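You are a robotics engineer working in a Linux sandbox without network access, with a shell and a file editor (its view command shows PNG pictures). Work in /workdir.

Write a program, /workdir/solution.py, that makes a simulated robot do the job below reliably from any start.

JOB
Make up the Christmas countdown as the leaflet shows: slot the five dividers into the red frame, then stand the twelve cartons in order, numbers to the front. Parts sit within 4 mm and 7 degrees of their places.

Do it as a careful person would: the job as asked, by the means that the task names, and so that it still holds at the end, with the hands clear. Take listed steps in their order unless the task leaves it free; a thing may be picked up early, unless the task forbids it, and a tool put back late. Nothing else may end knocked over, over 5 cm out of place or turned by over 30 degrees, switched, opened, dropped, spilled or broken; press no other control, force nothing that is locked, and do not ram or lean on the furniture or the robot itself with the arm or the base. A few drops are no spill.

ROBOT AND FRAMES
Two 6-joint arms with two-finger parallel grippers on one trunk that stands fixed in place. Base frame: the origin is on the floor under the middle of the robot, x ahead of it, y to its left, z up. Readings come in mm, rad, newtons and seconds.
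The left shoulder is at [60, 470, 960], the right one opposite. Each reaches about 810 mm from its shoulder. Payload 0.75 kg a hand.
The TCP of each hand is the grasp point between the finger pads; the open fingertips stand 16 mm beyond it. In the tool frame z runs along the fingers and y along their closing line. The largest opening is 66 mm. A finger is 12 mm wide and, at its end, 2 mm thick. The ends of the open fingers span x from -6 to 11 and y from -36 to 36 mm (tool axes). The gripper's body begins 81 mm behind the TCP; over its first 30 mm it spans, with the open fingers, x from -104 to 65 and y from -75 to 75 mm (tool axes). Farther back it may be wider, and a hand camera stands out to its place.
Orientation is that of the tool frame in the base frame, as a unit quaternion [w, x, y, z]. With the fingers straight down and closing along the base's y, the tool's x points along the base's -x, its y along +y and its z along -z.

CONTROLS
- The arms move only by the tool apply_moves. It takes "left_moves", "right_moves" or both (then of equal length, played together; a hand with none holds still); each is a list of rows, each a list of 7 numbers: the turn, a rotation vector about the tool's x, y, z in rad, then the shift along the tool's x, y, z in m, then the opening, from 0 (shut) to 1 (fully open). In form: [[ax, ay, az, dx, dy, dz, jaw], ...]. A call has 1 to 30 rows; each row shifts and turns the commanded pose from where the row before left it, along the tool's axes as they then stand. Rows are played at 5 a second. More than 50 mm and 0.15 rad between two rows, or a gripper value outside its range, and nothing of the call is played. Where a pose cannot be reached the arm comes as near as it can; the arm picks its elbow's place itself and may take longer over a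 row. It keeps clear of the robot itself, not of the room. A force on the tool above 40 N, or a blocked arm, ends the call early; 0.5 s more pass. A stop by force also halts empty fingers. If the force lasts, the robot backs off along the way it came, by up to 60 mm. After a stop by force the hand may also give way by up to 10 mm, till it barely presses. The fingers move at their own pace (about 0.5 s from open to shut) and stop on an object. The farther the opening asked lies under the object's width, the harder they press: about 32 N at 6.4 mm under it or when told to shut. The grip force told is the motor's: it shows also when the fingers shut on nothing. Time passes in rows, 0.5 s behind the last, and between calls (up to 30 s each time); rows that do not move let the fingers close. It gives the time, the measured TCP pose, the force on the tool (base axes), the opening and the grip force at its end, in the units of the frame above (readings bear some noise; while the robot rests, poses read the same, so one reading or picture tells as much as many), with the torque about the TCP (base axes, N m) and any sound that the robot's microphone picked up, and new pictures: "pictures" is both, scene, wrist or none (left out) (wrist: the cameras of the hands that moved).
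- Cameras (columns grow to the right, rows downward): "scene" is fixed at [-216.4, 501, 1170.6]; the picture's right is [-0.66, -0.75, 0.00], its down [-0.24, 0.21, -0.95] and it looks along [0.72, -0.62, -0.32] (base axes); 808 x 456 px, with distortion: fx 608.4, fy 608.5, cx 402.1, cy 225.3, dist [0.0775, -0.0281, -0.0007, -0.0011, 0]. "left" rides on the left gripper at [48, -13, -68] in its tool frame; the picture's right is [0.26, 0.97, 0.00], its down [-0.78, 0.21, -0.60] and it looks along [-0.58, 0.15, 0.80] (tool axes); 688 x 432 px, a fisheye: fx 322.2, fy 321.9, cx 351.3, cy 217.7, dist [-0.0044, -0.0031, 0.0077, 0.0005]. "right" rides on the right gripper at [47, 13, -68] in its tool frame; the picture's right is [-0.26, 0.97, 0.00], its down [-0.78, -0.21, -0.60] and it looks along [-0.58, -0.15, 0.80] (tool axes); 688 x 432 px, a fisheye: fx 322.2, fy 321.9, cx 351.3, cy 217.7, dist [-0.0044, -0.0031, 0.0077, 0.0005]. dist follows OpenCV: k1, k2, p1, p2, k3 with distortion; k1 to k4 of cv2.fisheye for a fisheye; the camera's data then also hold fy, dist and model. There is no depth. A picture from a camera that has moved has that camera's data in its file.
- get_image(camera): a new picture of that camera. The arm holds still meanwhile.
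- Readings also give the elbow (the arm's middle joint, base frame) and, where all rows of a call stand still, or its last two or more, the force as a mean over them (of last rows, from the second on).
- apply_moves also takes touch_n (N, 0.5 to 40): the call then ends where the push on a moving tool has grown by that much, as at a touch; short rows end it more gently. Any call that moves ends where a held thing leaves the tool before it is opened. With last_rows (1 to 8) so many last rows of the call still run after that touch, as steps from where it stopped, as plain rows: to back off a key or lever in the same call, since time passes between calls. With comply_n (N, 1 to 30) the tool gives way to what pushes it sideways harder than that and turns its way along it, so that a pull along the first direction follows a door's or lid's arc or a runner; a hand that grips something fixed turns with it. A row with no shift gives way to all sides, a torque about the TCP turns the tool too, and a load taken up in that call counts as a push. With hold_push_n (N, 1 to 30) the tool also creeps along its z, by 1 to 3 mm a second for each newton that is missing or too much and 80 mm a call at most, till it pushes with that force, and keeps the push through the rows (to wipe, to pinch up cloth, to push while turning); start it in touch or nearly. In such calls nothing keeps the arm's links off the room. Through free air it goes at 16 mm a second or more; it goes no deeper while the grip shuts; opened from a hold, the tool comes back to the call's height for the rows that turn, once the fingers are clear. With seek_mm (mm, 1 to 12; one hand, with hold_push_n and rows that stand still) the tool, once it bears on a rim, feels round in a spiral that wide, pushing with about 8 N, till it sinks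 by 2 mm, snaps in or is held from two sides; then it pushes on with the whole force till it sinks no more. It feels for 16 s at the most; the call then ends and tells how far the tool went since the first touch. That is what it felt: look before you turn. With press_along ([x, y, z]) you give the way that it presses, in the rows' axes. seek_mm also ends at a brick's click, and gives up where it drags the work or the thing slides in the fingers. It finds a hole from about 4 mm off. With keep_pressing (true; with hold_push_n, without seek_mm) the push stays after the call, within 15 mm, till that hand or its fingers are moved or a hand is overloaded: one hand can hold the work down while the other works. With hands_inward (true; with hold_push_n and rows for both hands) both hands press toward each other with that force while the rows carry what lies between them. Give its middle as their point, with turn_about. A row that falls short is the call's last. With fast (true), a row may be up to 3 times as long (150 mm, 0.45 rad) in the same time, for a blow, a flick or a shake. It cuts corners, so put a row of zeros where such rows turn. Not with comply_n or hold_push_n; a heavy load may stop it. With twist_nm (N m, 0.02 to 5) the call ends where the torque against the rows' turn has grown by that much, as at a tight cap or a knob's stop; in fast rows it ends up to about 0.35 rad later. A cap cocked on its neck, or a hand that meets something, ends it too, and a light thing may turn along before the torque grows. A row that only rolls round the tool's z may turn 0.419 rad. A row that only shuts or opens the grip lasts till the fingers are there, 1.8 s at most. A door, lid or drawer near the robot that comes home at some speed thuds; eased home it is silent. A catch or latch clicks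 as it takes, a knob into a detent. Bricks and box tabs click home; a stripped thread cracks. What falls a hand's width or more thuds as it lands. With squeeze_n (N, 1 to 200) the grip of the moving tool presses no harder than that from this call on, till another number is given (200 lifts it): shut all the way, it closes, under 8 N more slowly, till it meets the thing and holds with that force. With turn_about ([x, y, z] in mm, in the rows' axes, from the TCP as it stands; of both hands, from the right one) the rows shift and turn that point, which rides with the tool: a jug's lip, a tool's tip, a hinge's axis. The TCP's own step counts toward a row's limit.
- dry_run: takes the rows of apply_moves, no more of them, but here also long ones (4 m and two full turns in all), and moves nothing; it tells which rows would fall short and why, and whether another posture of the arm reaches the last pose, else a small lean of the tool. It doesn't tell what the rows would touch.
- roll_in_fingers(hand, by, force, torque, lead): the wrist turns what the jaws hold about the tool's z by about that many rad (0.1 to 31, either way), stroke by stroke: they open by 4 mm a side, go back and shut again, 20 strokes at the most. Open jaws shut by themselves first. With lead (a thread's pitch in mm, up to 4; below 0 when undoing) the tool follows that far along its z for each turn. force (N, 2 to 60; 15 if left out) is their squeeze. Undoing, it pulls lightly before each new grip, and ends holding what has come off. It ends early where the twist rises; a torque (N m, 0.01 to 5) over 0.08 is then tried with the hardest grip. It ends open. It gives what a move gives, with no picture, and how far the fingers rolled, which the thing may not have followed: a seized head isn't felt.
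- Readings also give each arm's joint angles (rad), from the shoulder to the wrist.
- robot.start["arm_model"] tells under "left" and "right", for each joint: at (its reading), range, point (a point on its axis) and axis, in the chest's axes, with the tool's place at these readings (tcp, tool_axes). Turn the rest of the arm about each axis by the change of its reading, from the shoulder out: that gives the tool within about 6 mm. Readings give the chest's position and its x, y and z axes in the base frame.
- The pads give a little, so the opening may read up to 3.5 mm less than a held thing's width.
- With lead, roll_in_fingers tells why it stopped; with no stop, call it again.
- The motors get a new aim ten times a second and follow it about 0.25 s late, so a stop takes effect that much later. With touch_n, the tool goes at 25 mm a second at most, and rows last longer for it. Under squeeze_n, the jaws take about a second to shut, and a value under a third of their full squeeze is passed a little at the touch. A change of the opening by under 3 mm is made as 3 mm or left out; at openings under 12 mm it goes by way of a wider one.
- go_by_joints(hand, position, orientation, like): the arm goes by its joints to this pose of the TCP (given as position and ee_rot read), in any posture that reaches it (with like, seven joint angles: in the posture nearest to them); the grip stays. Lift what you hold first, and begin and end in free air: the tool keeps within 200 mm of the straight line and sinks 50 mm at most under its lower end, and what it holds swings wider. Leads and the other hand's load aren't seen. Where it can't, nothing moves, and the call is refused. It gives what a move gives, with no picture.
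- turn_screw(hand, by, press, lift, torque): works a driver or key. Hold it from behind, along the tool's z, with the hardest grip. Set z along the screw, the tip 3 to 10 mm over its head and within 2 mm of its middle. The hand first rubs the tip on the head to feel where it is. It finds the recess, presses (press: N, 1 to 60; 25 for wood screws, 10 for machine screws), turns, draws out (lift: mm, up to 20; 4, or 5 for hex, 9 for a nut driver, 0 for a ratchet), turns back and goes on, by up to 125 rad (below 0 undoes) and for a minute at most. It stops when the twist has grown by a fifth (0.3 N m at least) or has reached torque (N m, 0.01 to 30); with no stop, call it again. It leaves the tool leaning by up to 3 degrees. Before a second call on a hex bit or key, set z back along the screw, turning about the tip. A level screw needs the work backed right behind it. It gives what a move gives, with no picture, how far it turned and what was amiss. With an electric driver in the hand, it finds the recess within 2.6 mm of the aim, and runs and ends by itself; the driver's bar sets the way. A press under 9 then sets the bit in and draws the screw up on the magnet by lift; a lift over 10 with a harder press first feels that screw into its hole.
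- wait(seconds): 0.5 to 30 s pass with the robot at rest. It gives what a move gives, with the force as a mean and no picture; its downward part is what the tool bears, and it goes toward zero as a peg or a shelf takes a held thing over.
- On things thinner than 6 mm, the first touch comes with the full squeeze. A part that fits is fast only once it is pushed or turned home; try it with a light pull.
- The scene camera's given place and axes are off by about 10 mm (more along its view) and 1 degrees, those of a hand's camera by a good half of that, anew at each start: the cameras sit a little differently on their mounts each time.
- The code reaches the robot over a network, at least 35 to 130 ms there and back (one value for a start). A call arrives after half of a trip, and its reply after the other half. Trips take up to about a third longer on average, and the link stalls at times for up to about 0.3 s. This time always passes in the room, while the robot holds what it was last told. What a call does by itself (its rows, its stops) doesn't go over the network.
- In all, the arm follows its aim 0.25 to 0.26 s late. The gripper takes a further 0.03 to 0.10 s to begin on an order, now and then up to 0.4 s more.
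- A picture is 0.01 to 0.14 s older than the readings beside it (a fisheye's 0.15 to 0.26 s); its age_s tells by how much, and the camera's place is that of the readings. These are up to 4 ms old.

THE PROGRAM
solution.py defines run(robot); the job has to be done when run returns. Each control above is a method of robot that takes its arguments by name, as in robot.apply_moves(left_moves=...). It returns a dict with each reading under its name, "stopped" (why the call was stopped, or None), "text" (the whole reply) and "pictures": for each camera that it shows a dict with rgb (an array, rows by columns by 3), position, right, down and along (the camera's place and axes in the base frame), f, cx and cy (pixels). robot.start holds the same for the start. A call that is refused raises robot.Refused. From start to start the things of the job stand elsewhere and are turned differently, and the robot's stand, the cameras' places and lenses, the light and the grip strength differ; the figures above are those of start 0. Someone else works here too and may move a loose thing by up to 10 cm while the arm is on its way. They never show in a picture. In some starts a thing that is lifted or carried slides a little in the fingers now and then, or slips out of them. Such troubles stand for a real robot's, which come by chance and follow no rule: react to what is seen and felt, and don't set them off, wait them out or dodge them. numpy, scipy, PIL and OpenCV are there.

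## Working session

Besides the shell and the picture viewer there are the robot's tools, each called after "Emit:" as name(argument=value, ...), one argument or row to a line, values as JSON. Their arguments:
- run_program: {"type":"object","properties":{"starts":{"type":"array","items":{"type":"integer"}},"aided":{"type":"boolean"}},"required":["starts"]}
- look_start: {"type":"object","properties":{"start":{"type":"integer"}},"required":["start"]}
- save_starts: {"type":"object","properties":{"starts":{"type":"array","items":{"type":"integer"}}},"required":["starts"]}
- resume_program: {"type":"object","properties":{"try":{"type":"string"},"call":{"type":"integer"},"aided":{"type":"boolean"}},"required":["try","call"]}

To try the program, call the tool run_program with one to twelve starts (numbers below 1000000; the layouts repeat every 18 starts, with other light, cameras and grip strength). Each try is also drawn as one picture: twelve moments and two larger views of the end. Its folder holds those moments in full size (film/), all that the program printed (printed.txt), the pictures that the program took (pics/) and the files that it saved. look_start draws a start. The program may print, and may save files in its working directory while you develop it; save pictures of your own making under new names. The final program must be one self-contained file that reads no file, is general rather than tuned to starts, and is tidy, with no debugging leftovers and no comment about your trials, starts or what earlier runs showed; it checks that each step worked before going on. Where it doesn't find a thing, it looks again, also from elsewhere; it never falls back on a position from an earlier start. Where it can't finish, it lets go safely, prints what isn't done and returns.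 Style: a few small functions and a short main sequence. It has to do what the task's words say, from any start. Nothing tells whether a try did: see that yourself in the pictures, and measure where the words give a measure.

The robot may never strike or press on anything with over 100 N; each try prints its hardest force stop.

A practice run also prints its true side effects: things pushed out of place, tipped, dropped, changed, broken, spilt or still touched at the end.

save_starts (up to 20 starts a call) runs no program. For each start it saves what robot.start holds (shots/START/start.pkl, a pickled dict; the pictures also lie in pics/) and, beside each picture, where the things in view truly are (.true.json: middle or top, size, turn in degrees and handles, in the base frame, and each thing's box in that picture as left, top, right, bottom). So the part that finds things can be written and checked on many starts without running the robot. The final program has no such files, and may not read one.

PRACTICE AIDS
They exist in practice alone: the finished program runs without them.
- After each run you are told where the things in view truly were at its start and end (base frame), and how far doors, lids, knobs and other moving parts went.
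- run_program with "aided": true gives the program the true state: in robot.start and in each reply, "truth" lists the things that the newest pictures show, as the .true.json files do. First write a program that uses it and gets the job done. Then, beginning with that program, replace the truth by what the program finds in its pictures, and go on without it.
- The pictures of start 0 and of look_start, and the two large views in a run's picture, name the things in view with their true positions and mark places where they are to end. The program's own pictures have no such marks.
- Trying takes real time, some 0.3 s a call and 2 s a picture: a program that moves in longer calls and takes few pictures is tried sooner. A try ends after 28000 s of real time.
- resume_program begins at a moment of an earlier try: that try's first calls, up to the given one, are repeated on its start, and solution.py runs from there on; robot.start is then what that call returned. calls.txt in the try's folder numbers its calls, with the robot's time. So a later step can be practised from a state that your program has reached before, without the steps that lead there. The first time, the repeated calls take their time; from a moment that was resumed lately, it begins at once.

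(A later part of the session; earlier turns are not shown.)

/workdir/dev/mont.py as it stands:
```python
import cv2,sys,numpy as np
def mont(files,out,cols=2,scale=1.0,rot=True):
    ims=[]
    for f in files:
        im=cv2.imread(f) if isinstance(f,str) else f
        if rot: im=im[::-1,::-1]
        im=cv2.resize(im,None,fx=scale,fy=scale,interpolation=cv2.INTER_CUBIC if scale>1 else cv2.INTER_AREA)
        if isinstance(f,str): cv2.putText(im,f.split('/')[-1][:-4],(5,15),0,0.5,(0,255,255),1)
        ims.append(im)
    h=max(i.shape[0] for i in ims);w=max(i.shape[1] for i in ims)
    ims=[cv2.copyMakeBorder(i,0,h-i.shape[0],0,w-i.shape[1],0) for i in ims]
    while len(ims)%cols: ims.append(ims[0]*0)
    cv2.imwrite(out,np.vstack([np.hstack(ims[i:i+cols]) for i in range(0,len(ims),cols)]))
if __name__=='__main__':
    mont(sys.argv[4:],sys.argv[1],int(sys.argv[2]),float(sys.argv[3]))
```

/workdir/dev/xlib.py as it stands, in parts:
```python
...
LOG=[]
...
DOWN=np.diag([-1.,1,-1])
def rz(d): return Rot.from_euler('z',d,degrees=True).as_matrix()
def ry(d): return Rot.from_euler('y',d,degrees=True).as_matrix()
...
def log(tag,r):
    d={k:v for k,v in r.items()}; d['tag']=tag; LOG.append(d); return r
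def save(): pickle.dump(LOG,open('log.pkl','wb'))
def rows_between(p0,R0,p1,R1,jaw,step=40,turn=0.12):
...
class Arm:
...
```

View /workdir/dev/a.png

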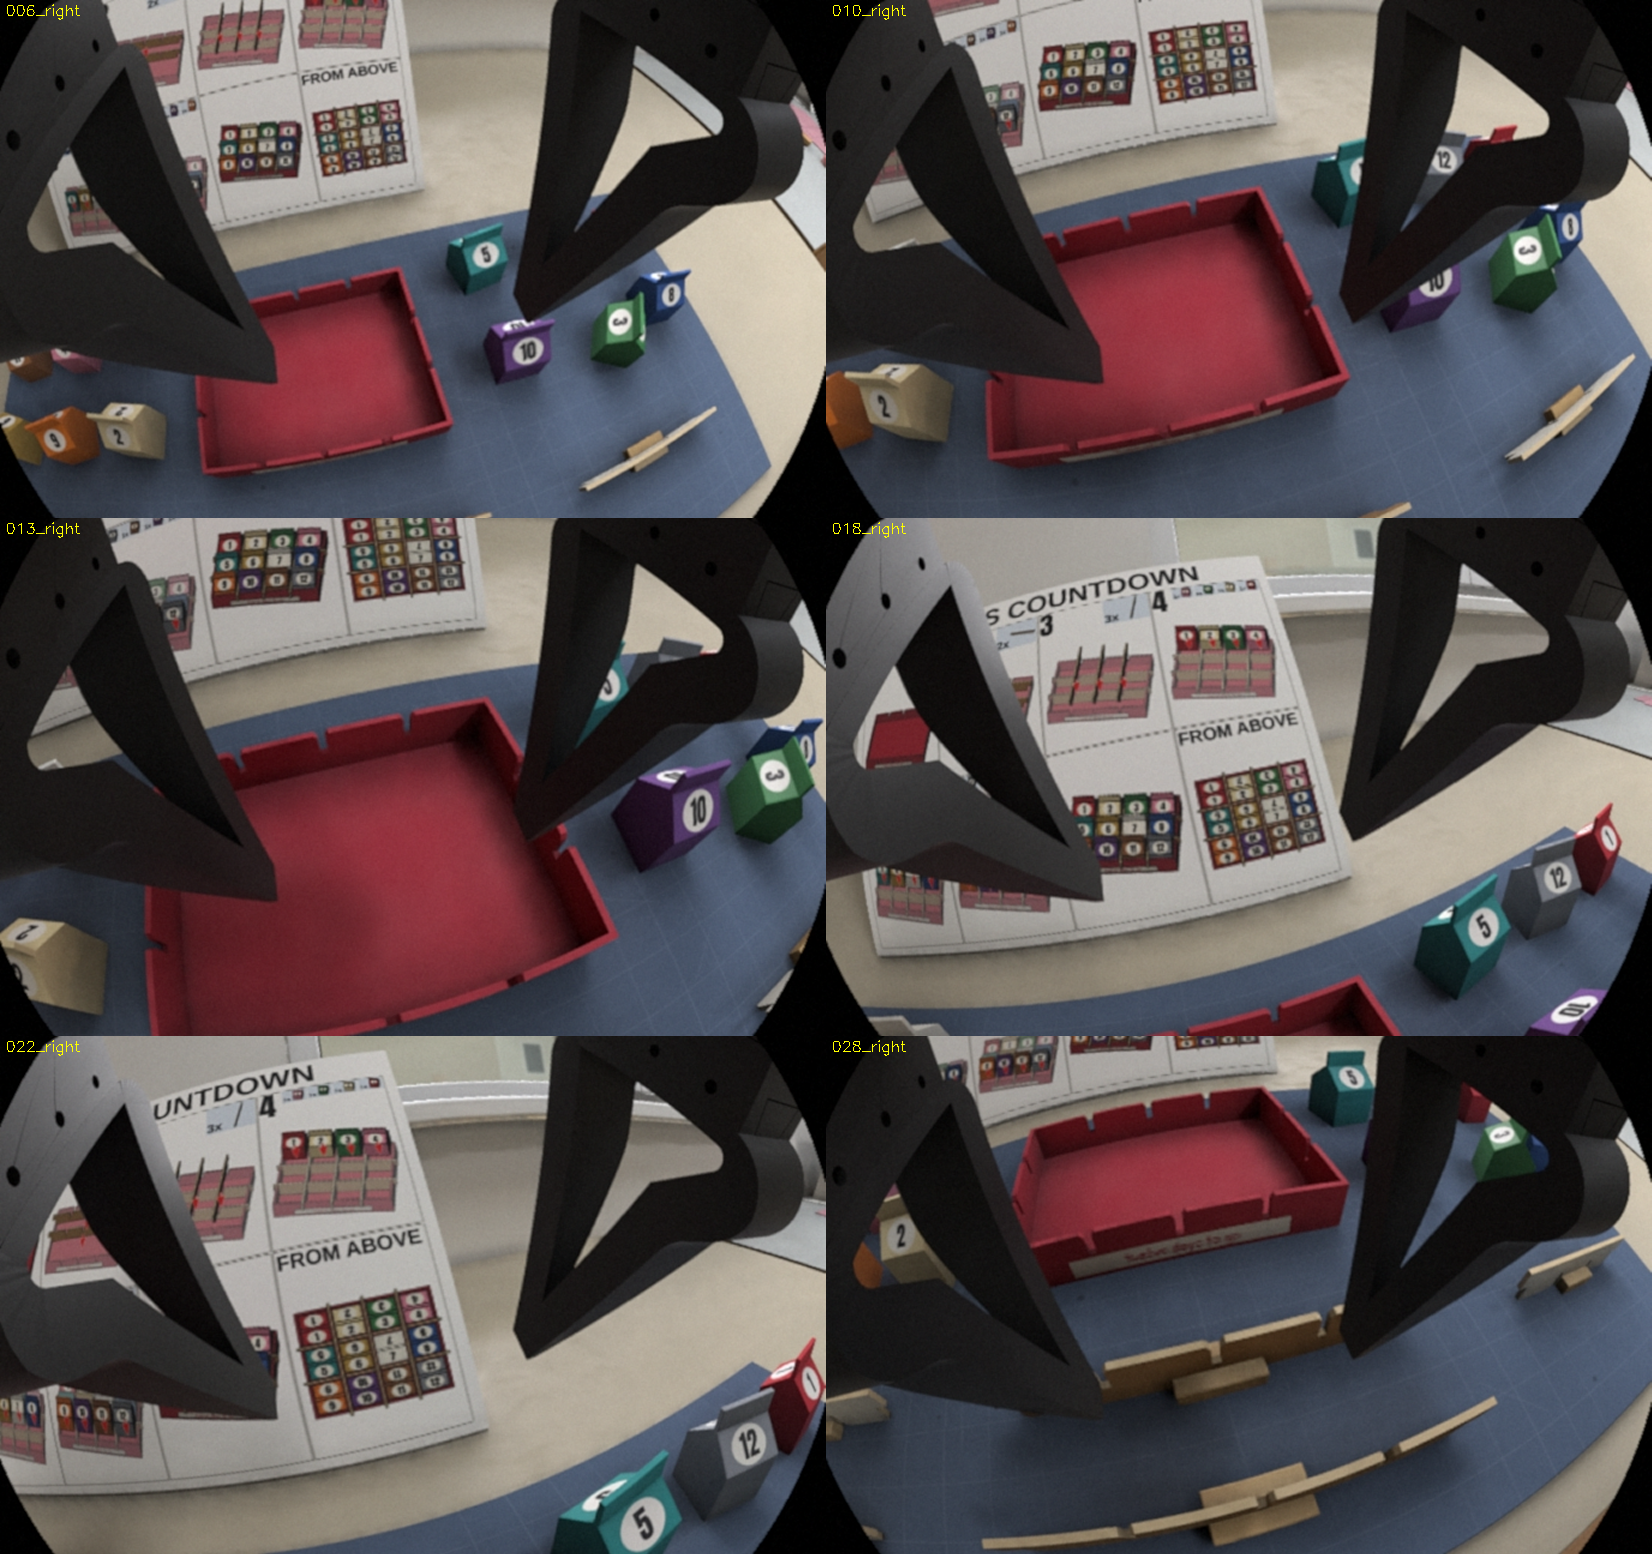

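View /workdir/dev/b.png

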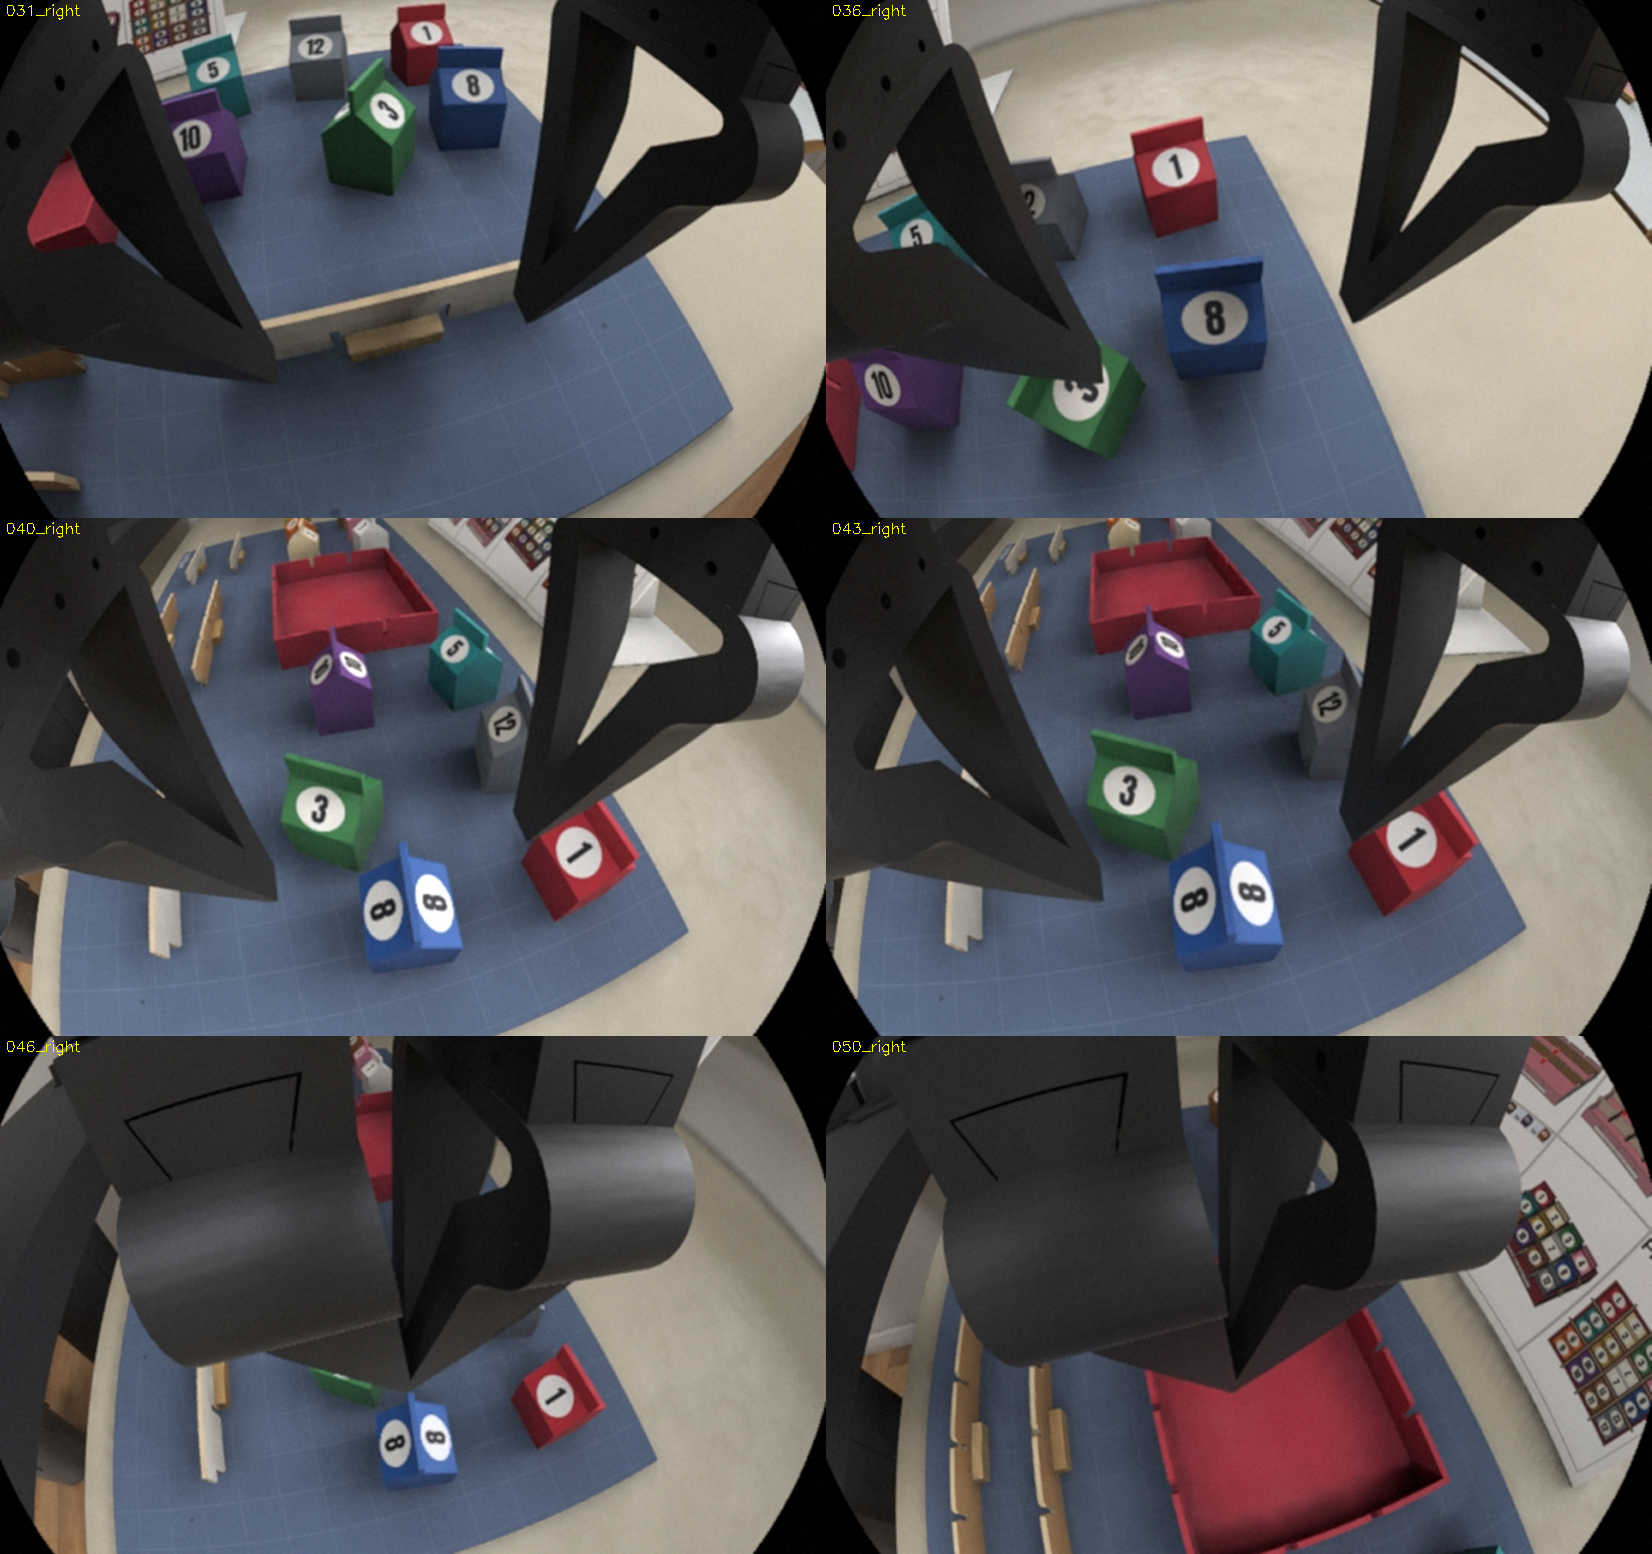

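```bash
cd /workdir; cat > dev/crop.py <<'EOF'
import cv2,sys,numpy as np
def crop(im,x0,y0,x1,y1,s,grid=True,gamma=1.0):
    # coordinates in the picture turned by 180 degrees
    im=im[::-1,::-1][y0:y1,x0:x1]
    if gamma!=1: im=(255*(im/255.)**gamma).astype(np.uint8)
    im=cv2.resize(im,None,fx=s,fy=s,interpolation=cv2.INTER_CUBIC)
    if grid:
        for x in range((x0+19)//20*20,x1,20):
            cv2.line(im,(int((x-x0+.5)*s),0),(int((x-x0+.5)*s),8),(0,255,255)); cv2.putText(im,str(x),(int((x-x0)*s)-8,20),0,0.35,(0,255,255))
        for y in range((y0+19)//20*20,y1,20):
            cv2.line(im,(0,int((y-y0+.5)*s)),(8,int((y-y0+.5)*s)),(0,255,255)); cv2.putText(im,str(y),(10,int((y-y0)*s)+6),0,0.35,(0,255,255))
    return im
if __name__=='__main__':
    a=sys.argv
    cv2.imwrite(a[1],crop(cv2.imread(a[2]),*map(int,a[3:8]),gamma=float(a[8]) if len(a)>8 else 1))
EOF
P=runs/002_start2/pics; python3 dev/crop.py dev/a.png $P/028_right.png 110 30 580 432 3 0.7;  python3 dev/crop.py dev/b.png $P/031_right.png 200 20 460 320 4 0.7
```

```text
(no output)
```

View /workdir/dev/a.png

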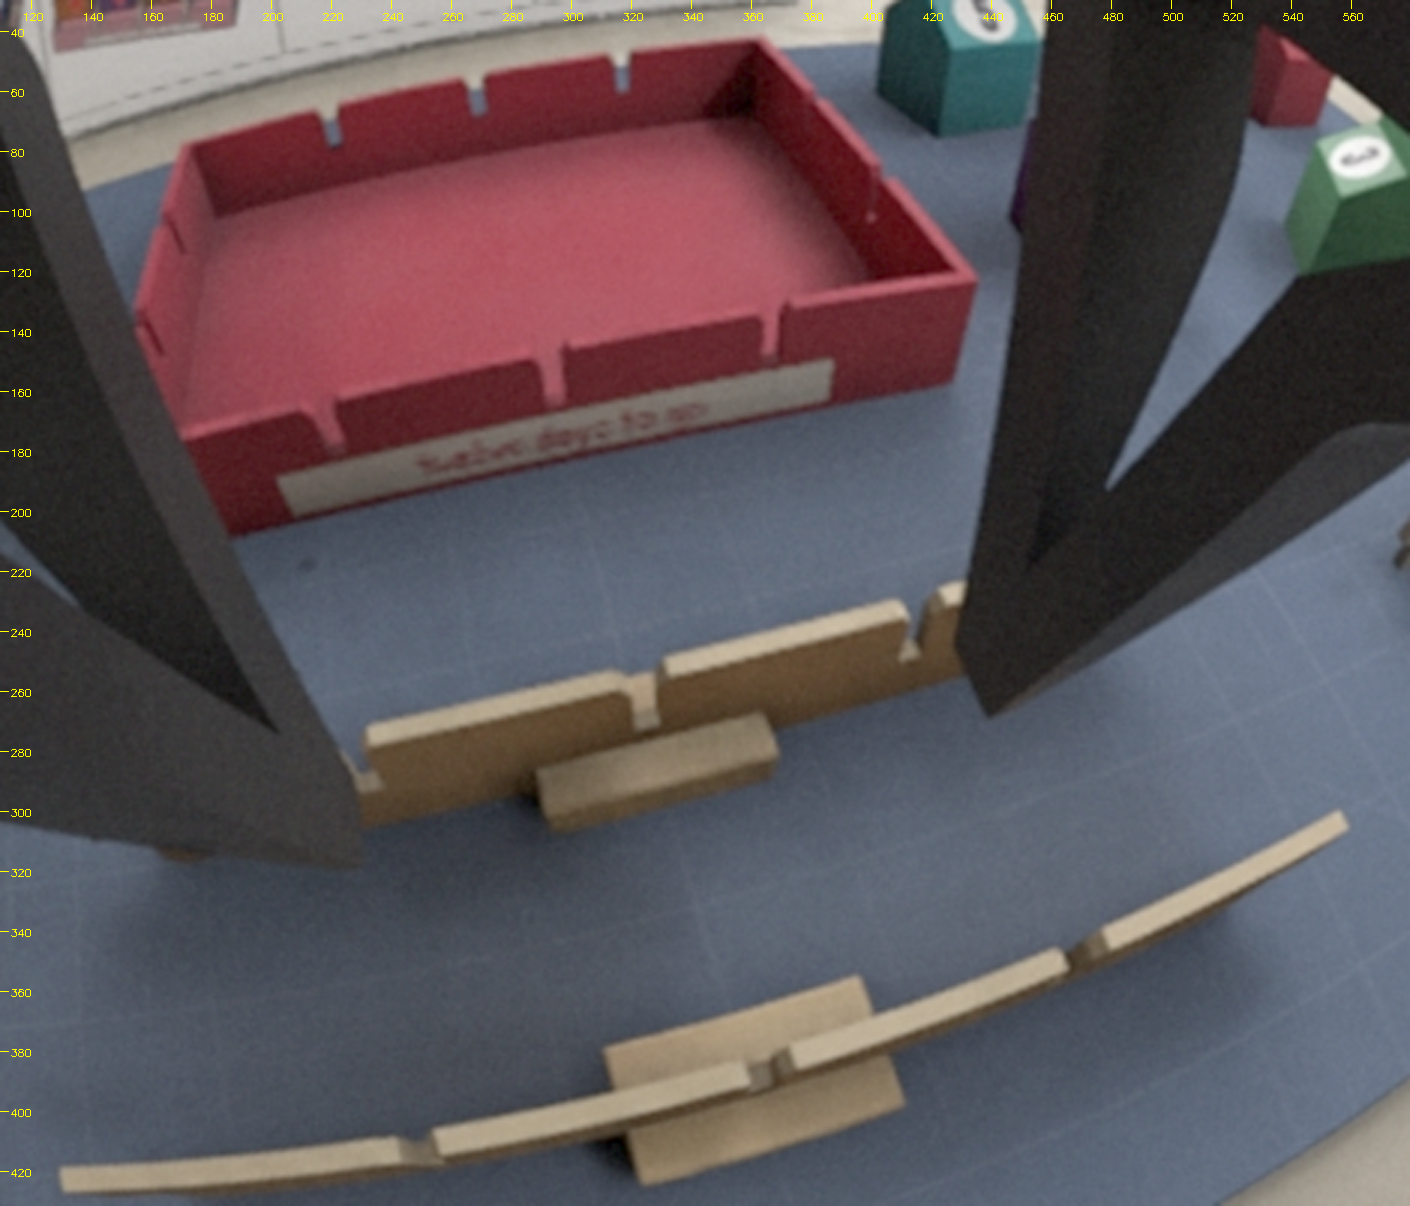

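View /workdir/dev/b.png

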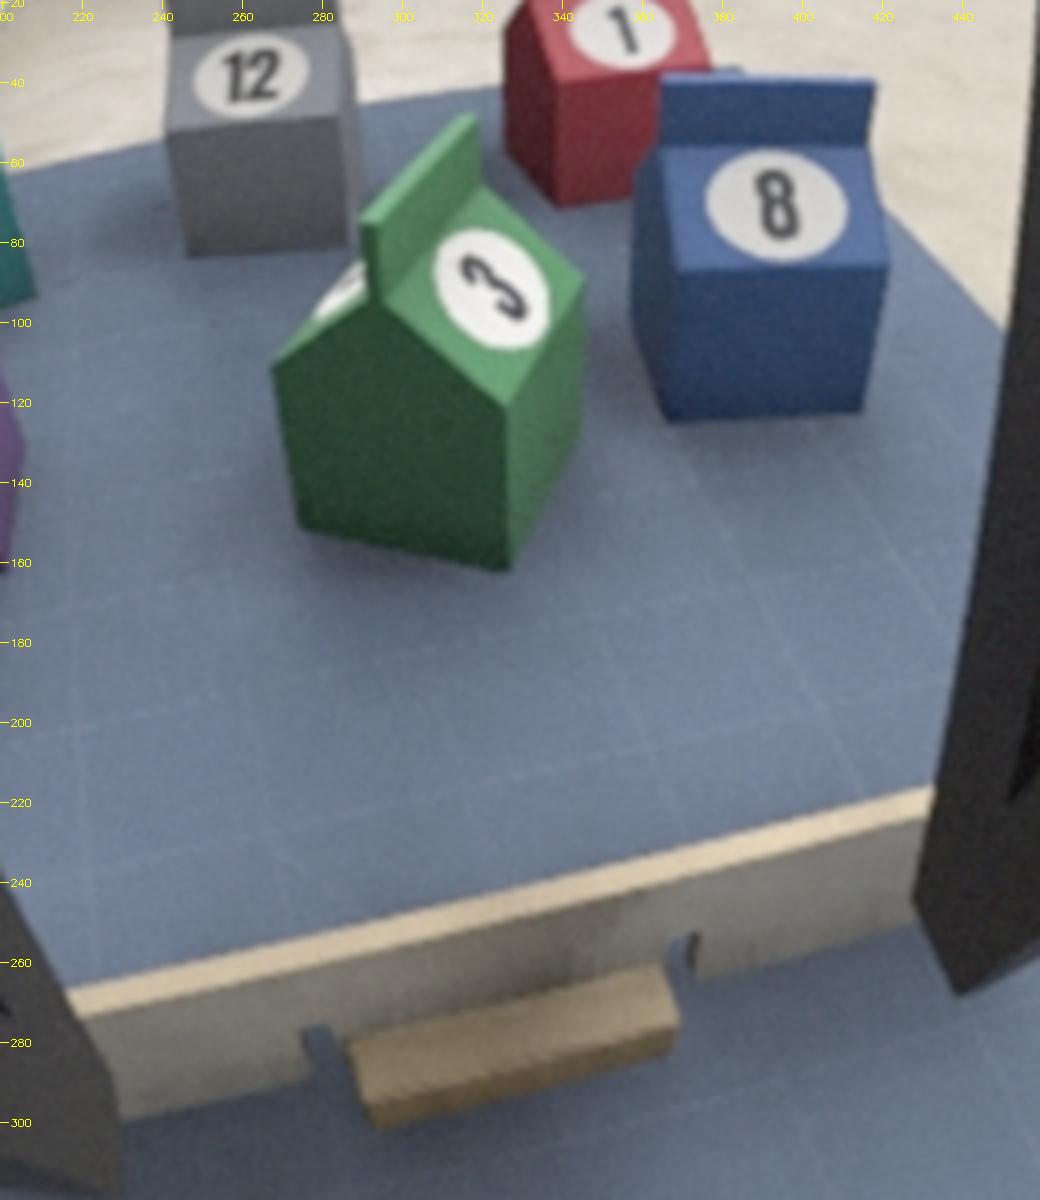

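```bash
cd /workdir; cat > dev/cam.py <<'EOF'
import numpy as np, pickle, cv2, json
from scipy.spatial.transform import Rotation as Rot
from scipy.optimize import least_squares
np.set_printoptions(precision=2, suppress=True, linewidth=160)
def camRt(p):
    R=np.array([p['right'],p['down'],p['along']],float).T
    U,_,V=np.linalg.svd(R); return U@V,np.array(p['position'],float)
def projc(p,Pc):
    Pc=np.atleast_2d(Pc); k=p['dist']
    if p['model']=='fisheye':
        r=np.hypot(Pc[:,0],Pc[:,1])+1e-9; th=np.arctan2(r,Pc[:,2]); t2=th*th
        s=th*(1+t2*(k[0]+t2*(k[1]+t2*(k[2]+t2*k[3]))))/r
        return np.c_[p['f']*Pc[:,0]*s+p['cx'],p['fy']*Pc[:,1]*s+p['cy']]
    K=np.array([[p['f'],0,p['cx']],[0,p['fy'],p['cy']],[0,0,1]])
    return cv2.projectPoints(Pc.astype(float),np.zeros(3),np.zeros(3),K,np.array(k,float))[0][:,0]
def proj(p,R,t,P): return projc(p,(np.atleast_2d(P)-t)@R)
def rays(p,uv):
    uv=np.atleast_2d(np.array(uv,float)); k=p['dist']
    x=(uv[:,0]-p['cx'])/p['f']; y=(uv[:,1]-p['cy'])/p['fy']
    if p['model']=='fisheye':
        rd=np.hypot(x,y)+1e-9; th=rd.copy()
        for _ in range(8):
            t2=th*th; th=rd/(1+t2*(k[0]+t2*(k[1]+t2*(k[2]+t2*k[3]))))
        return np.c_[x/rd*np.sin(th),y/rd*np.sin(th),np.cos(th)]
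    K=np.array([[p['f'],0,p['cx']],[0,p['fy'],p['cy']],[0,0,1]])
    n=cv2.undistortPoints(uv[:,None],K,np.array(k,float))[:,0]; d=np.c_[n,np.ones(len(n))]
    return d/np.linalg.norm(d,axis=1,keepdims=True)
def loadpic(path):
    p=json.load(open(path[:-4]+'.json')); p['rgb']=cv2.imread(path)[:,:,::-1].copy(); return p
def unrot(uv): return np.array([687,431])-np.array(uv,float)
EOF
cat > dev/t1.py <<'EOF'
from cam import *
p=loadpic('../runs/002_start2/pics/028_right.png'); R,t=camRt(p)
def c(x,y): return unrot([110+x/3-.33,30+y/3-.33])
P=[[279.5,20,772],[276.5,20,772],[279.5,-160,772],[276.5,-160,772],[331.5,-70-42-3,772],[331.5,-70+42-3,772],[331.5,-70-3,772]]
uv=[c(60,1168),c(63,1191),c(1337,811),c(1349,829),c(943,607),c(368,745),c(667,675)]
def f(x):
    R2=Rot.from_rotvec(x[:3]).as_matrix()@R
    return np.r_[(proj(p,R2,t+x[3:],np.array(P))-np.array(uv)).ravel(),x[:3]*5,x[3:]*0.05]
s=least_squares(f,np.zeros(6)); print(np.degrees(s.x[:3]),s.x[3:],s.fun)
R2=Rot.from_rotvec(s.x[:3]).as_matrix()@R;t2=t+s.x[3:]
def on(uv,z):
    d=rays(p,uv)[0]@R2.T; return t2+d*(z-t2[2])/d[2]
print(on(c(952,382),746),on(c(233,537),746))
for z in (772,775,778):
    print(z,[on(c(*q),z) for q in [(976,280),(765,38),(182,145)]])
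EOF
cd dev; python3 t1.py
```

```text
[-0.1  -0.23 -1.1 ] [ 6.29 -1.73  7.98] [-0.05  0.01  0.15  0.15 -0.38 -0.06  0.59  0.23 -0.36  0.36  0.09 -0.03 -0.01 -0.58 -0.01 -0.02 -0.1   0.31 -0.09  0.4 ]
[ 399.9  -156.28  746.  ] [398.92  -0.64 746.  ]
772 [array([ 402.7 , -157.89,  772.  ]), array([ 533.14, -158.25,  772.  ]), array([531.87,  16.85, 772.  ])]
775 [array([ 399.14, -155.25,  775.  ]), array([ 526.17, -155.6 ,  775.  ]), array([524.93,  14.91, 775.  ])]
778 [array([ 395.59, -152.61,  778.  ]), array([ 519.2 , -152.95,  778.  ]), array([517.99,  12.97, 778.  ])]
```

```bash
cd /workdir/dev; cat > t2.py <<'EOF'
from cam import *
from mont import mont
def q2R(q): return Rot.from_quat([q[1],q[2],q[3],q[0]]).as_matrix()
for side in ('left','right'):
  acc=[]
  for s in range(18):
    d=pickle.load(open(f'../shots/{s}/start.pkl','rb')); p=d['pictures'][side]
    R,t=camRt(p); Rt=q2R(d[side+'_ee_rot']); 
    if s<6: print(s,side,Rt.T@(t-d[side+'_position']),np.degrees(Rot.from_matrix(Rt.T@R).as_rotvec()),p['cx'],p['cy'],p['dist'])
    acc.append(p['rgb'][:,:,::-1].copy())
  mont(acc[:12],f'{side}.png',3,0.75)
EOF
python3 t2.py
```

```text
0 left [ 48.93 -12.77 -68.47] [-31.16 -24.    72.35] 351.3 217.7 [-0.   -0.    0.01  0.  ]
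1 left [ 46.59 -13.52 -68.72] [-31.03 -23.86  72.53] 351.3 217.7 [-0.   -0.    0.01  0.  ]
2 left [ 47.46 -13.97 -68.31] [-31.17 -23.98  72.31] 351.3 217.7 [-0.   -0.    0.01  0.  ]
3 left [ 48.4  -11.95 -68.62] [-31.2  -23.94  72.43] 351.3 217.7 [-0.   -0.    0.01  0.  ]
4 left [ 46.44 -12.78 -68.53] [-31.09 -24.06  72.37] 351.3 217.7 [-0.   -0.    0.01  0.  ]
5 left [ 47.17 -13.96 -68.51] [-31.26 -23.94  72.23] 351.3 217.7 [-0.   -0.    0.01  0.  ]
0 right [ 47.58  13.22 -66.93] [-25.68 -33.48 100.79] 351.3 217.7 [-0.   -0.    0.01  0.  ]
1 right [ 48.35  12.45 -67.39] [-25.53 -33.3  100.94] 351.3 217.7 [-0.   -0.    0.01  0.  ]
2 right [ 49.11  13.26 -66.12] [-25.61 -33.37 100.74] 351.3 217.7 [-0.   -0.    0.01  0.  ]
3 right [ 46.89  13.18 -67.29] [-25.59 -33.35 100.81] 351.3 217.7 [-0.   -0.    0.01  0.  ]
4 right [ 47.89  12.35 -67.4 ] [-25.66 -33.39 100.78] 351.3 217.7 [-0.   -0.    0.01  0.  ]
5 right [ 48.32  12.92 -67.05] [-25.71 -33.39 100.64] 351.3 217.7 [-0.   -0.    0.01  0.  ]
```

View /workdir/dev/right.png

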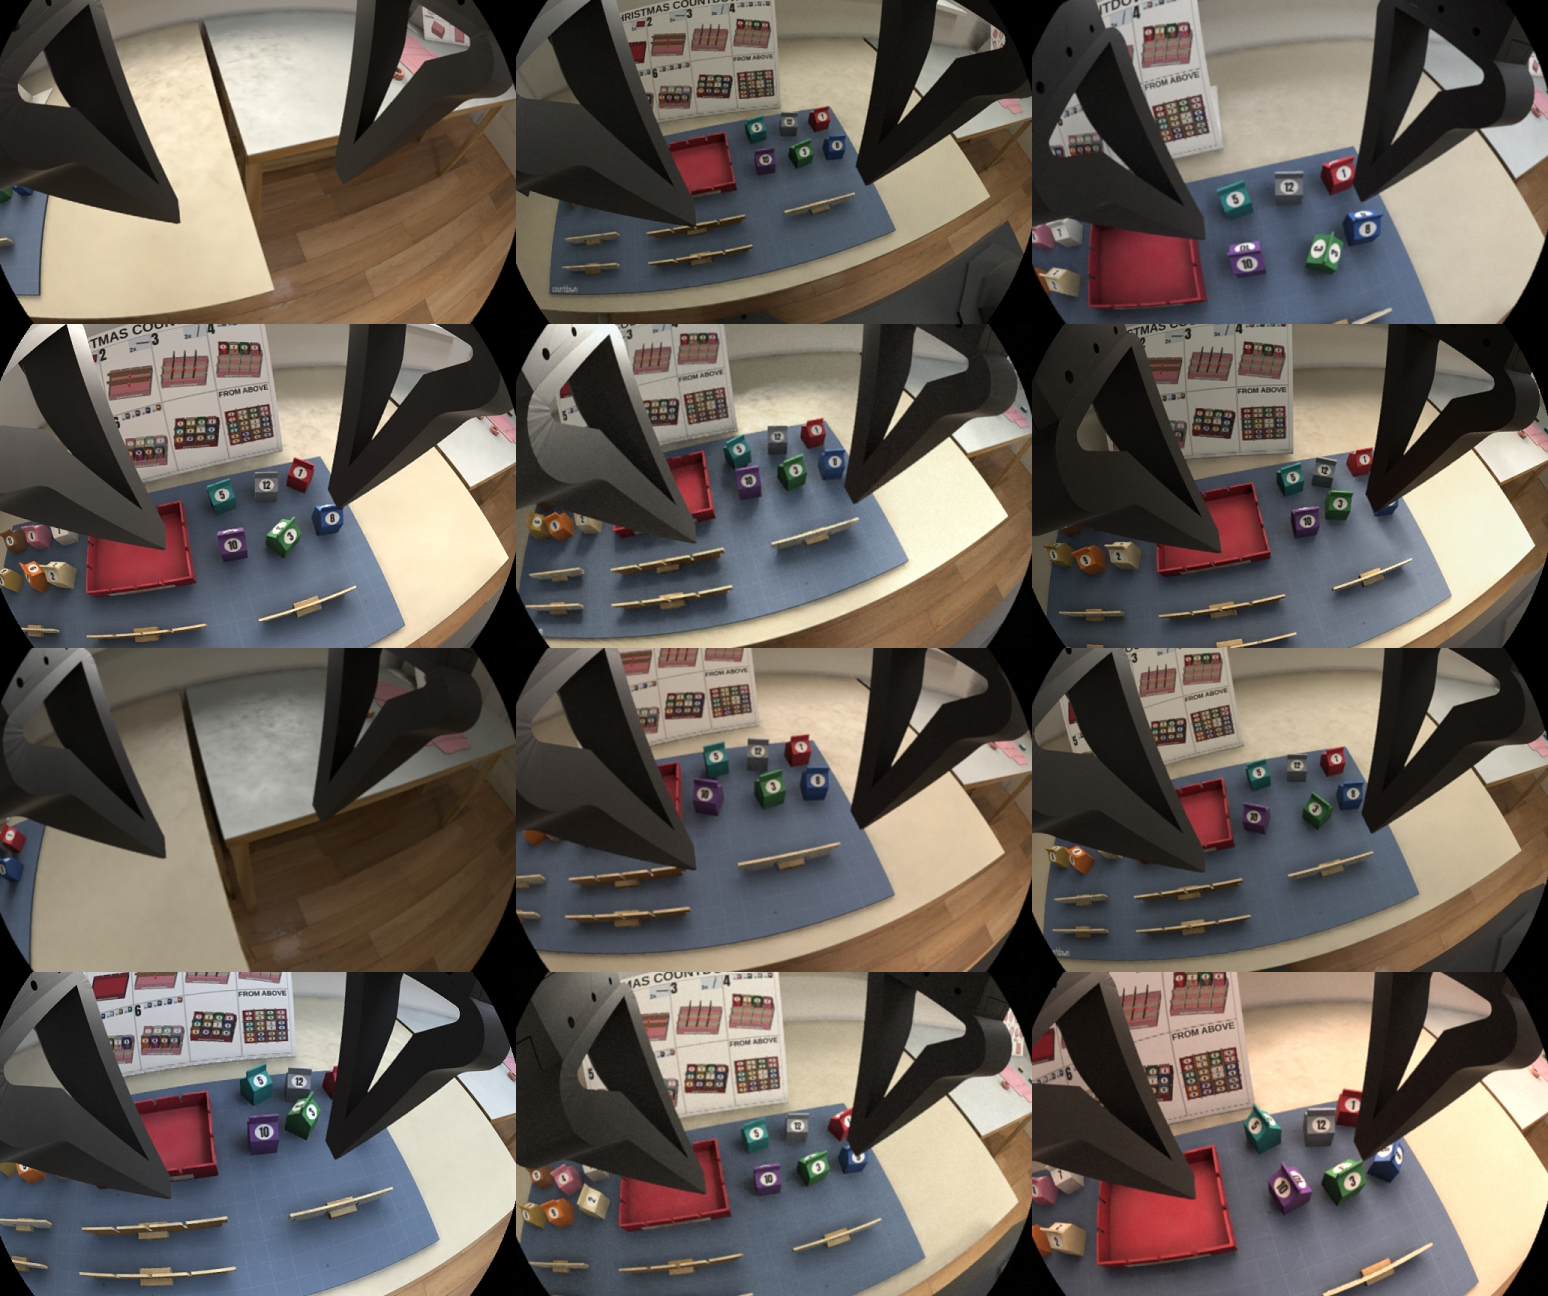

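```bash
cd /workdir/dev; cat > t3.py <<'EOF'
from cam import *
np.set_printoptions(precision=3)
def q2R(q): return Rot.from_quat([q[1],q[2],q[3],q[0]]).as_matrix()
L=pickle.load(open('../runs/002_start2/log.pkl','rb'))
st=L[0]
def fk(m,q):
    T=np.eye(4)
    for a,p,q0,qi in zip(m['axis'],m['point'],m['at'],q):
        a=np.array(a,float)
        if not a.any(): continue
        R=Rot.from_rotvec(a/np.linalg.norm(a)*(qi-q0)).as_matrix(); S=np.eye(4); S[:3,:3]=R; S[:3,3]=p-R@p; T=T@S
    E=np.eye(4);E[:3,:3]=np.array(m['tool_axes']).T;E[:3,3]=m['tcp']
    return T@E
for side in ('left','right'):
  m=st['arm_model'][side]
  # zero configuration
  T=np.eye(4)
  for a,p,q0 in zip(m['axis'],m['point'],m['at']):
    a=np.array(a,float)
    if not a.any(): continue
    print(T[:3,:3]@a, T[:3,:3]@p+T[:3,3])
    R=Rot.from_rotvec(a/np.linalg.norm(a)*(-q0)).as_matrix(); S=np.eye(4); S[:3,:3]=R; S[:3,3]=p-R@p; T=T@S
  print(fk(m,np.zeros(7)))
for r in L:
    if 'right_position' not in r: continue
    T=fk(m,r['right_joint angles']); 
    print(r['tag'],T[:3,3]+[0,0,960]-r['right_position'],np.degrees(Rot.from_matrix(T[:3,:3]@q2R(r['right_ee_rot']).T).as_rotvec()),r['right_joint angles'])
print(L[1]['text'])
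EOF
python3 t3.py
```

```text
[ 0.  0. -1.] [ 60. 470. -48.]
[0. 1. 0.] [ 60. 470.   0.]
[0. 1. 0.] [119.566 470.035 300.001]
[-0. -0. -1.] [119.603 470.022 500.042]
[ 0.  1. -0.] [119.587 470.016 599.983]
[-0. -0. -1.] [119.528 470.033 704.698]
[[  1.      0.001  -0.001 119.504]
 [ -0.001   1.      0.    470.118]
 [  0.001  -0.      1.    799.713]
 [  0.      0.      0.      1.   ]]
[0. 0. 1.] [  60.  -470.   -48.1]
[-0.  1.  0.] [  60. -470.    0.]
[-0.  1. -0.] [ 119.496 -469.971  300.013]
[ 0. -0.  1.] [ 119.542 -469.991  500.045]
[0. 1. 0.] [ 119.468 -470.001  600.041]
[ 0. -0.  1.] [ 119.492 -469.96   704.853]
[[   1.      -0.001   -0.001  119.356]
 [   0.001    1.      -0.    -470.019]
 [   0.001   -0.       1.     799.862]
 [   0.       0.       0.       1.   ]]
start [ 0.225  0.156 -0.159] [-0.111  0.074  0.092] [0.559, 0.197, 0.0, 1.576, -0.002, 1.384, 0.553]
zero [ 0.217  0.188 -0.16 ] [-0.015  0.019  0.069] [0.559, 0.197, 0.0, 1.576, 0.0, 1.384, 0.553]
zero [ 0.217  0.188 -0.16 ] [-0.015  0.019  0.069] [0.559, 0.197, 0.0, 1.576, 0.0, 1.384, 0.553]
zero [ 0.217  0.188 -0.16 ] [-0.015  0.019  0.069] [0.559, 0.197, 0.0, 1.576, 0.0, 1.384, 0.553]
a [-0.112  0.029 -0.582] [-0.056  0.061 -0.085] [0.799, 0.482, 0.0, 1.251, -0.002, 1.419, 0.792]
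b [-0.304  0.401 -0.227] [-0.07   0.038  0.016] [0.824, 0.618, 0.0, 1.311, -0.003, 1.206, 0.824]
c [ 0.548 -0.083  0.418] [ 0.087 -0.069  0.046] [0.792, 0.801, 0.0, 1.094, -0.005, 1.248, 0.798]
c2 [ 0.016 -0.3    0.304] [-0.033 -0.096  0.119] [0.792, 0.754, 0.0, 1.0, -0.005, 1.417, 0.796]
leaf [ 0.39  -0.06   0.518] [ 0.098  0.021 -0.023] [0.845, 0.616, 0.0, 1.353, -0.595, 0.864, 1.168]
leaf [-0.445  0.415 -0.012] [0.024 0.041 0.105] [0.716, 0.614, 0.0, 1.419, -0.6, 0.742, 1.096]
c2 [-0.443  0.002 -0.202] [-0.139 -0.016  0.11 ] [0.829, 0.583, 0.0, 1.264, -0.01, 1.297, 0.833]
d [-0.014 -0.225  0.052] [-0.014 -0.017 -0.041] [1.016, 0.497, 0.0, 1.429, -0.009, 1.234, 1.011]
d [-0.066  0.554  0.551] [ 0.001 -0.133  0.004] [1.016, 0.6, 0.0, 1.534, -0.009, 0.998, 1.014]
e [-0.243 -0.227 -0.253] [0.015 0.003 0.047] [0.635, 0.188, 0.0, 2.283, -0.002, 0.675, 0.635]
e [0.409 0.316 0.35 ] [ 0.098 -0.048  0.033] [0.632, 0.049, 0.0, 2.255, -0.002, 0.846, 0.628]
f [0.126 0.367 0.17 ] [ 0.094  0.014 -0.024] [0.283, 0.276, 0.0, 2.023, 0.007, 0.84, 0.278]
g [-0.164  0.305 -0.227] [-0.038 -0.02   0.031] [0.262, 0.304, 0.0, 1.901, 0.005, 0.935, -1.306]
g [-0.247  0.02   0.146] [ 0.008  0.047 -0.117] [0.26, 0.34, 0.0, 1.904, 0.005, 0.887, -1.307]
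h [0.245 0.287 0.239] [ 0.137 -0.183 -0.022] [0.257, 0.237, 0.0, 1.84, 0.002, 1.087, -1.318]
h [-0.021  0.249  0.097] [-0.018 -0.1   -0.042] [0.789, 0.674, 0.0, 1.157, -0.002, 1.318, -0.787]
h [-0.227  0.296  0.027] [0.026 0.025 0.018] [0.787, 0.733, 0.0, 1.204, -0.002, 1.201, -0.787]
time: 0.8
left_position: [387.1, 154.3, 957.6]
left_ee_rot: [-0.006, 0.002, 1.0, 0.006]
left_wrist_force: [-1.3, 2.0, 0.8]
left_mean force: [-1.15, 0.97, -0.04]
left_moment: [-0.01, -0.13, -0.01]
left_width: 66.1
left_grasp_force: 0.0
left_joint angles: [0.768, 0.372, 0.0, 1.403, 0.0, 1.384, 0.764]
left_elbow: [178.0, 356.1, 1217.9]
right_position: [405.7, -253.9, 982.7]
right_ee_rot: [-0.006, -0.002, 1.0, -0.004]
right_wrist_force: [0.9, 1.8, 0.2]
right_mean force: [1.05, 0.78, 0.66]
right_moment: [-0.13, 0.03, -0.06]
right_width: 66.1
right_grasp_force: 0.1
right_joint angles: [0.559, 0.197, 0.0, 1.576, 0.0, 1.384, 0.553]
right_elbow: [159.1, -407.8, 1242.9]
right joints allow a turn about the tool's z of: [2.443, -3.491]
chest position: [-0.1, -0.0, 960.1]
chest axes: [[1.0, 0.0, 0.0], [0.0, 1.0, 0.0], [0.0, 0.0, 1.0]]
```

```bash
cd /workdir; cat >> dev/xlib.py <<'EOF'
SH={'left':np.array([60,470,960.]),'right':np.array([60,-470,960.])}
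def Ry(a): return np.array([[np.cos(a),0,np.sin(a)],[0,1,0],[-np.sin(a),0,np.cos(a)]])
def Rz(a): return np.array([[np.cos(a),-np.sin(a),0],[np.sin(a),np.cos(a),0],[0,0,1]])
def fk(side,q):
    A=Rz(q[0]);B=A@Ry(q[1]+q[2]);R=B@Rz(q[3])@Ry(q[4])@Rz(q[5])
    return SH[side]+A@Ry(q[1])@[59.5,0,300]+B@[0,0,300]+R@[0,0,200],R
def ik(side,p,R,lim=603):
    w=p-200*R[:,2]-SH[side]; d=np.linalg.norm(w); L=np.hypot(59.5,300); o=np.arctan2(59.5,300)
    if d>lim: return None
    q0=np.arctan2(w[1],w[0]); bend=np.arccos((d*d-L*L-300*300)/(2*L*300))
    q1=np.arctan2(np.hypot(w[0],w[1]),w[2])-np.arctan2(300*np.sin(bend),L+300*np.cos(bend))-o; q2=bend+o
    W=(Rz(q0)@Ry(q1+q2)).T@R
    return np.array([q0,q1,q2,np.arctan2(W[1,2],W[0,2]),np.arccos(W[2,2]),np.arctan2(W[2,1],-W[2,0])])
def joints(r,side):
    q=np.array(r[side+'_joint angles'])[[0,1,3,4,5,6]]
    return q*([-1,1,1,-1,1,-1] if side=='left' else 1)
def goq(s,p,R,tag='',pic=False,still=2,step=40,**kw):
    p=np.array(p,float)
    rows=rows_between(s.p,s.R,p,R,s.jaw,step)+[[0]*6+[s.jaw]]*still
    while rows:
        last=len(rows)<=30
        s.last=log(tag,s.r.apply_moves(**{s.side+'_moves':rows[:30]},**({'pictures':'wrist'} if pic and last else {}),**kw)); rows=rows[30:]
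        LOG[-1]['side']=s.side; LOG[-1]['cmd']=(p,R); LOG[-1]['jaw']=s.jaw
    s.p,s.R=p,R
    if s.last['stopped']: print(tag,'STOPPED',s.last['stopped'])
    return s.last
Arm.goq=goq
EOF
cat dev/xlib.py > solution.py; cat >> solution.py <<'EOF'
def run(robot):
    log('start',robot.start)
    rng=np.random.default_rng(0)
    F=np.array([513,80,0.])
    L=Arm(robot,'left');A=Arm(robot,'right')
    L.goq([300,470,1000],DOWN,'park'); A.goq([300,-470,1000],DOWN,'park')
    for a,sg in ((A,-1),(L,1)):
        for R in (DOWN,):
          a.goq([400,sg*600 if sg<0 else 560,880],DOWN,'fin')
          for w in (66,50,36,20,10,3,0):
            a.jaw=w/66; a.goq(a.p,a.R,'finger',pic=True,still=4)
        a.jaw=1
        a.goq([400,sg*450,950],DOWN,'up')
        n=0
        while n<30:
            yaw=rng.choice([0,90,-90])+rng.uniform(-10,10)
            lean=rng.uniform(0,40); az=rng.uniform(-10,100)
            ax=np.array([-sg*np.sin(np.radians(az)),-np.cos(np.radians(az)),0])
            R=Rot.from_rotvec(ax*np.radians(lean)).as_matrix()@rz(yaw)@DOWN
            p=F+[rng.uniform(-60,45),rng.uniform(-70,70),rng.uniform(860,900)]
            if ik(a.side,p,R,598) is None: continue
            if n==0: a.goq(p+[0,0,50],R,'via') if ik(a.side,p+[0,0,50],R) is not None else None
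            a.goq(p,R,'frame',pic=True); n+=1
        a.goq([400,sg*300,950],DOWN,'up'); a.goq([300,sg*470,1000],DOWN,'park')
    # dividers from the side
    for p,R in (([300,-145,830],ry(-20)@DOWN),([345,-185,800],ry(-30)@DOWN),([345,-105,800],ry(-30)@DOWN),([330,-145,880],DOWN),([310,0,880],DOWN),([310,0,800],ry(-30)@DOWN),([310,40,800],ry(-30)@DOWN),([330,40,880],DOWN),([440,0,830],ry(-30)@DOWN),([440,60,830],ry(-30)@DOWN),([440,60,900],ry(-30)@DOWN),([450,-220,900],DOWN),([470,-220,840],DOWN),([470,-220,840],ry(-30)@DOWN)):
        A.goq(p,R,'side',pic=True)
    A.goq([450,-220,950],DOWN,'up')
    log('scene',robot.get_image(camera='scene'))
    save()
EOF
```

```text
(no output)
```

Emit:
run_program(
  starts=[9],
)

```text
start 9: the program ran to its end; ended at 234 s after 101 calls; force stops 0; side effects: none; picture: runs/003_start9/film.png
truly, at the start (base frame, mm): long divider middle [383.0, 80.0, 759.0], turned -90.0 degrees; long divider middle [328.0, 80.0, 759.0], turned -90.0 degrees; short divider middle [393.0, 305.0, 759.0], turned -90.0 degrees; short divider middle [333.0, 305.0, 759.0], turned -90.0 degrees; short divider middle [373.0, -145.0, 759.0], turned -90.0 degrees; red favor carton middle [573.0, -220.0, 775.0], turned -85.0 degrees; cream favor carton middle [488.0, 230.0, 775.0], turned -98.0 degrees; green favor carton middle [507.0, -133.0, 775.0], turned -43.0 degrees; pink favor carton middle [573.0, 305.0, 775.0], turned -94.0 degrees; teal favor carton middle [583.0, -80.0, 775.0], turned -63.0 degrees; gold favor carton middle [508.0, 389.0, 775.0], turned -132.0 degrees; white favor carton middle [573.0, 230.0, 775.0], turned -85.0 degrees; blue favor carton middle [488.0, -220.0, 775.0], turned -98.0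 degrees; orange favor carton middle [488.0, 305.0, 775.0], turned -78.0 degrees; purple favor carton middle [488.0, -70.0, 775.0], turned -94.0 degrees; brown favor carton middle [590.0, 371.0, 775.0], turned 60.0 degrees
truly, at the end (base frame, mm): long divider middle [383.0, 80.0, 759.0], turned -90.0 degrees; long divider middle [328.0, 80.0, 759.0], turned -90.0 degrees; short divider middle [393.0, 305.0, 759.0], turned -90.0 degrees; short divider middle [333.0, 305.0, 759.0], turned -90.0 degrees; short divider middle [373.0, -145.0, 759.0], turned -90.0 degrees; red favor carton middle [573.0, -220.0, 775.0], turned -85.0 degrees; cream favor carton middle [488.0, 230.0, 775.0], turned -98.0 degrees; green favor carton middle [507.0, -133.0, 775.0], turned -43.0 degrees; pink favor carton middle [573.0, 305.0, 775.0], turned -94.0 degrees; teal favor carton middle [583.0, -80.0, 775.0], turned -63.0 degrees; gold favor carton middle [508.0, 389.0, 775.0], turned -132.0 degrees; white favor carton middle [573.0, 230.0, 775.0], turned -85.0 degrees; blue favor carton middle [488.0, -220.0, 775.0], turned -98.0 degrees; orange favor carton middle [488.0, 305.0, 775.0], turned -78.0 degrees; purple favor carton middle [488.0, -70.0, 775.0], turned -94.0 degrees; brown favor carton middle [590.0, 371.0, 775.0], turned 60.0 degrees
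up STOPPED stopped in row 16 (left hand): the arm was blocked; the commanded pose is now the measured one
```

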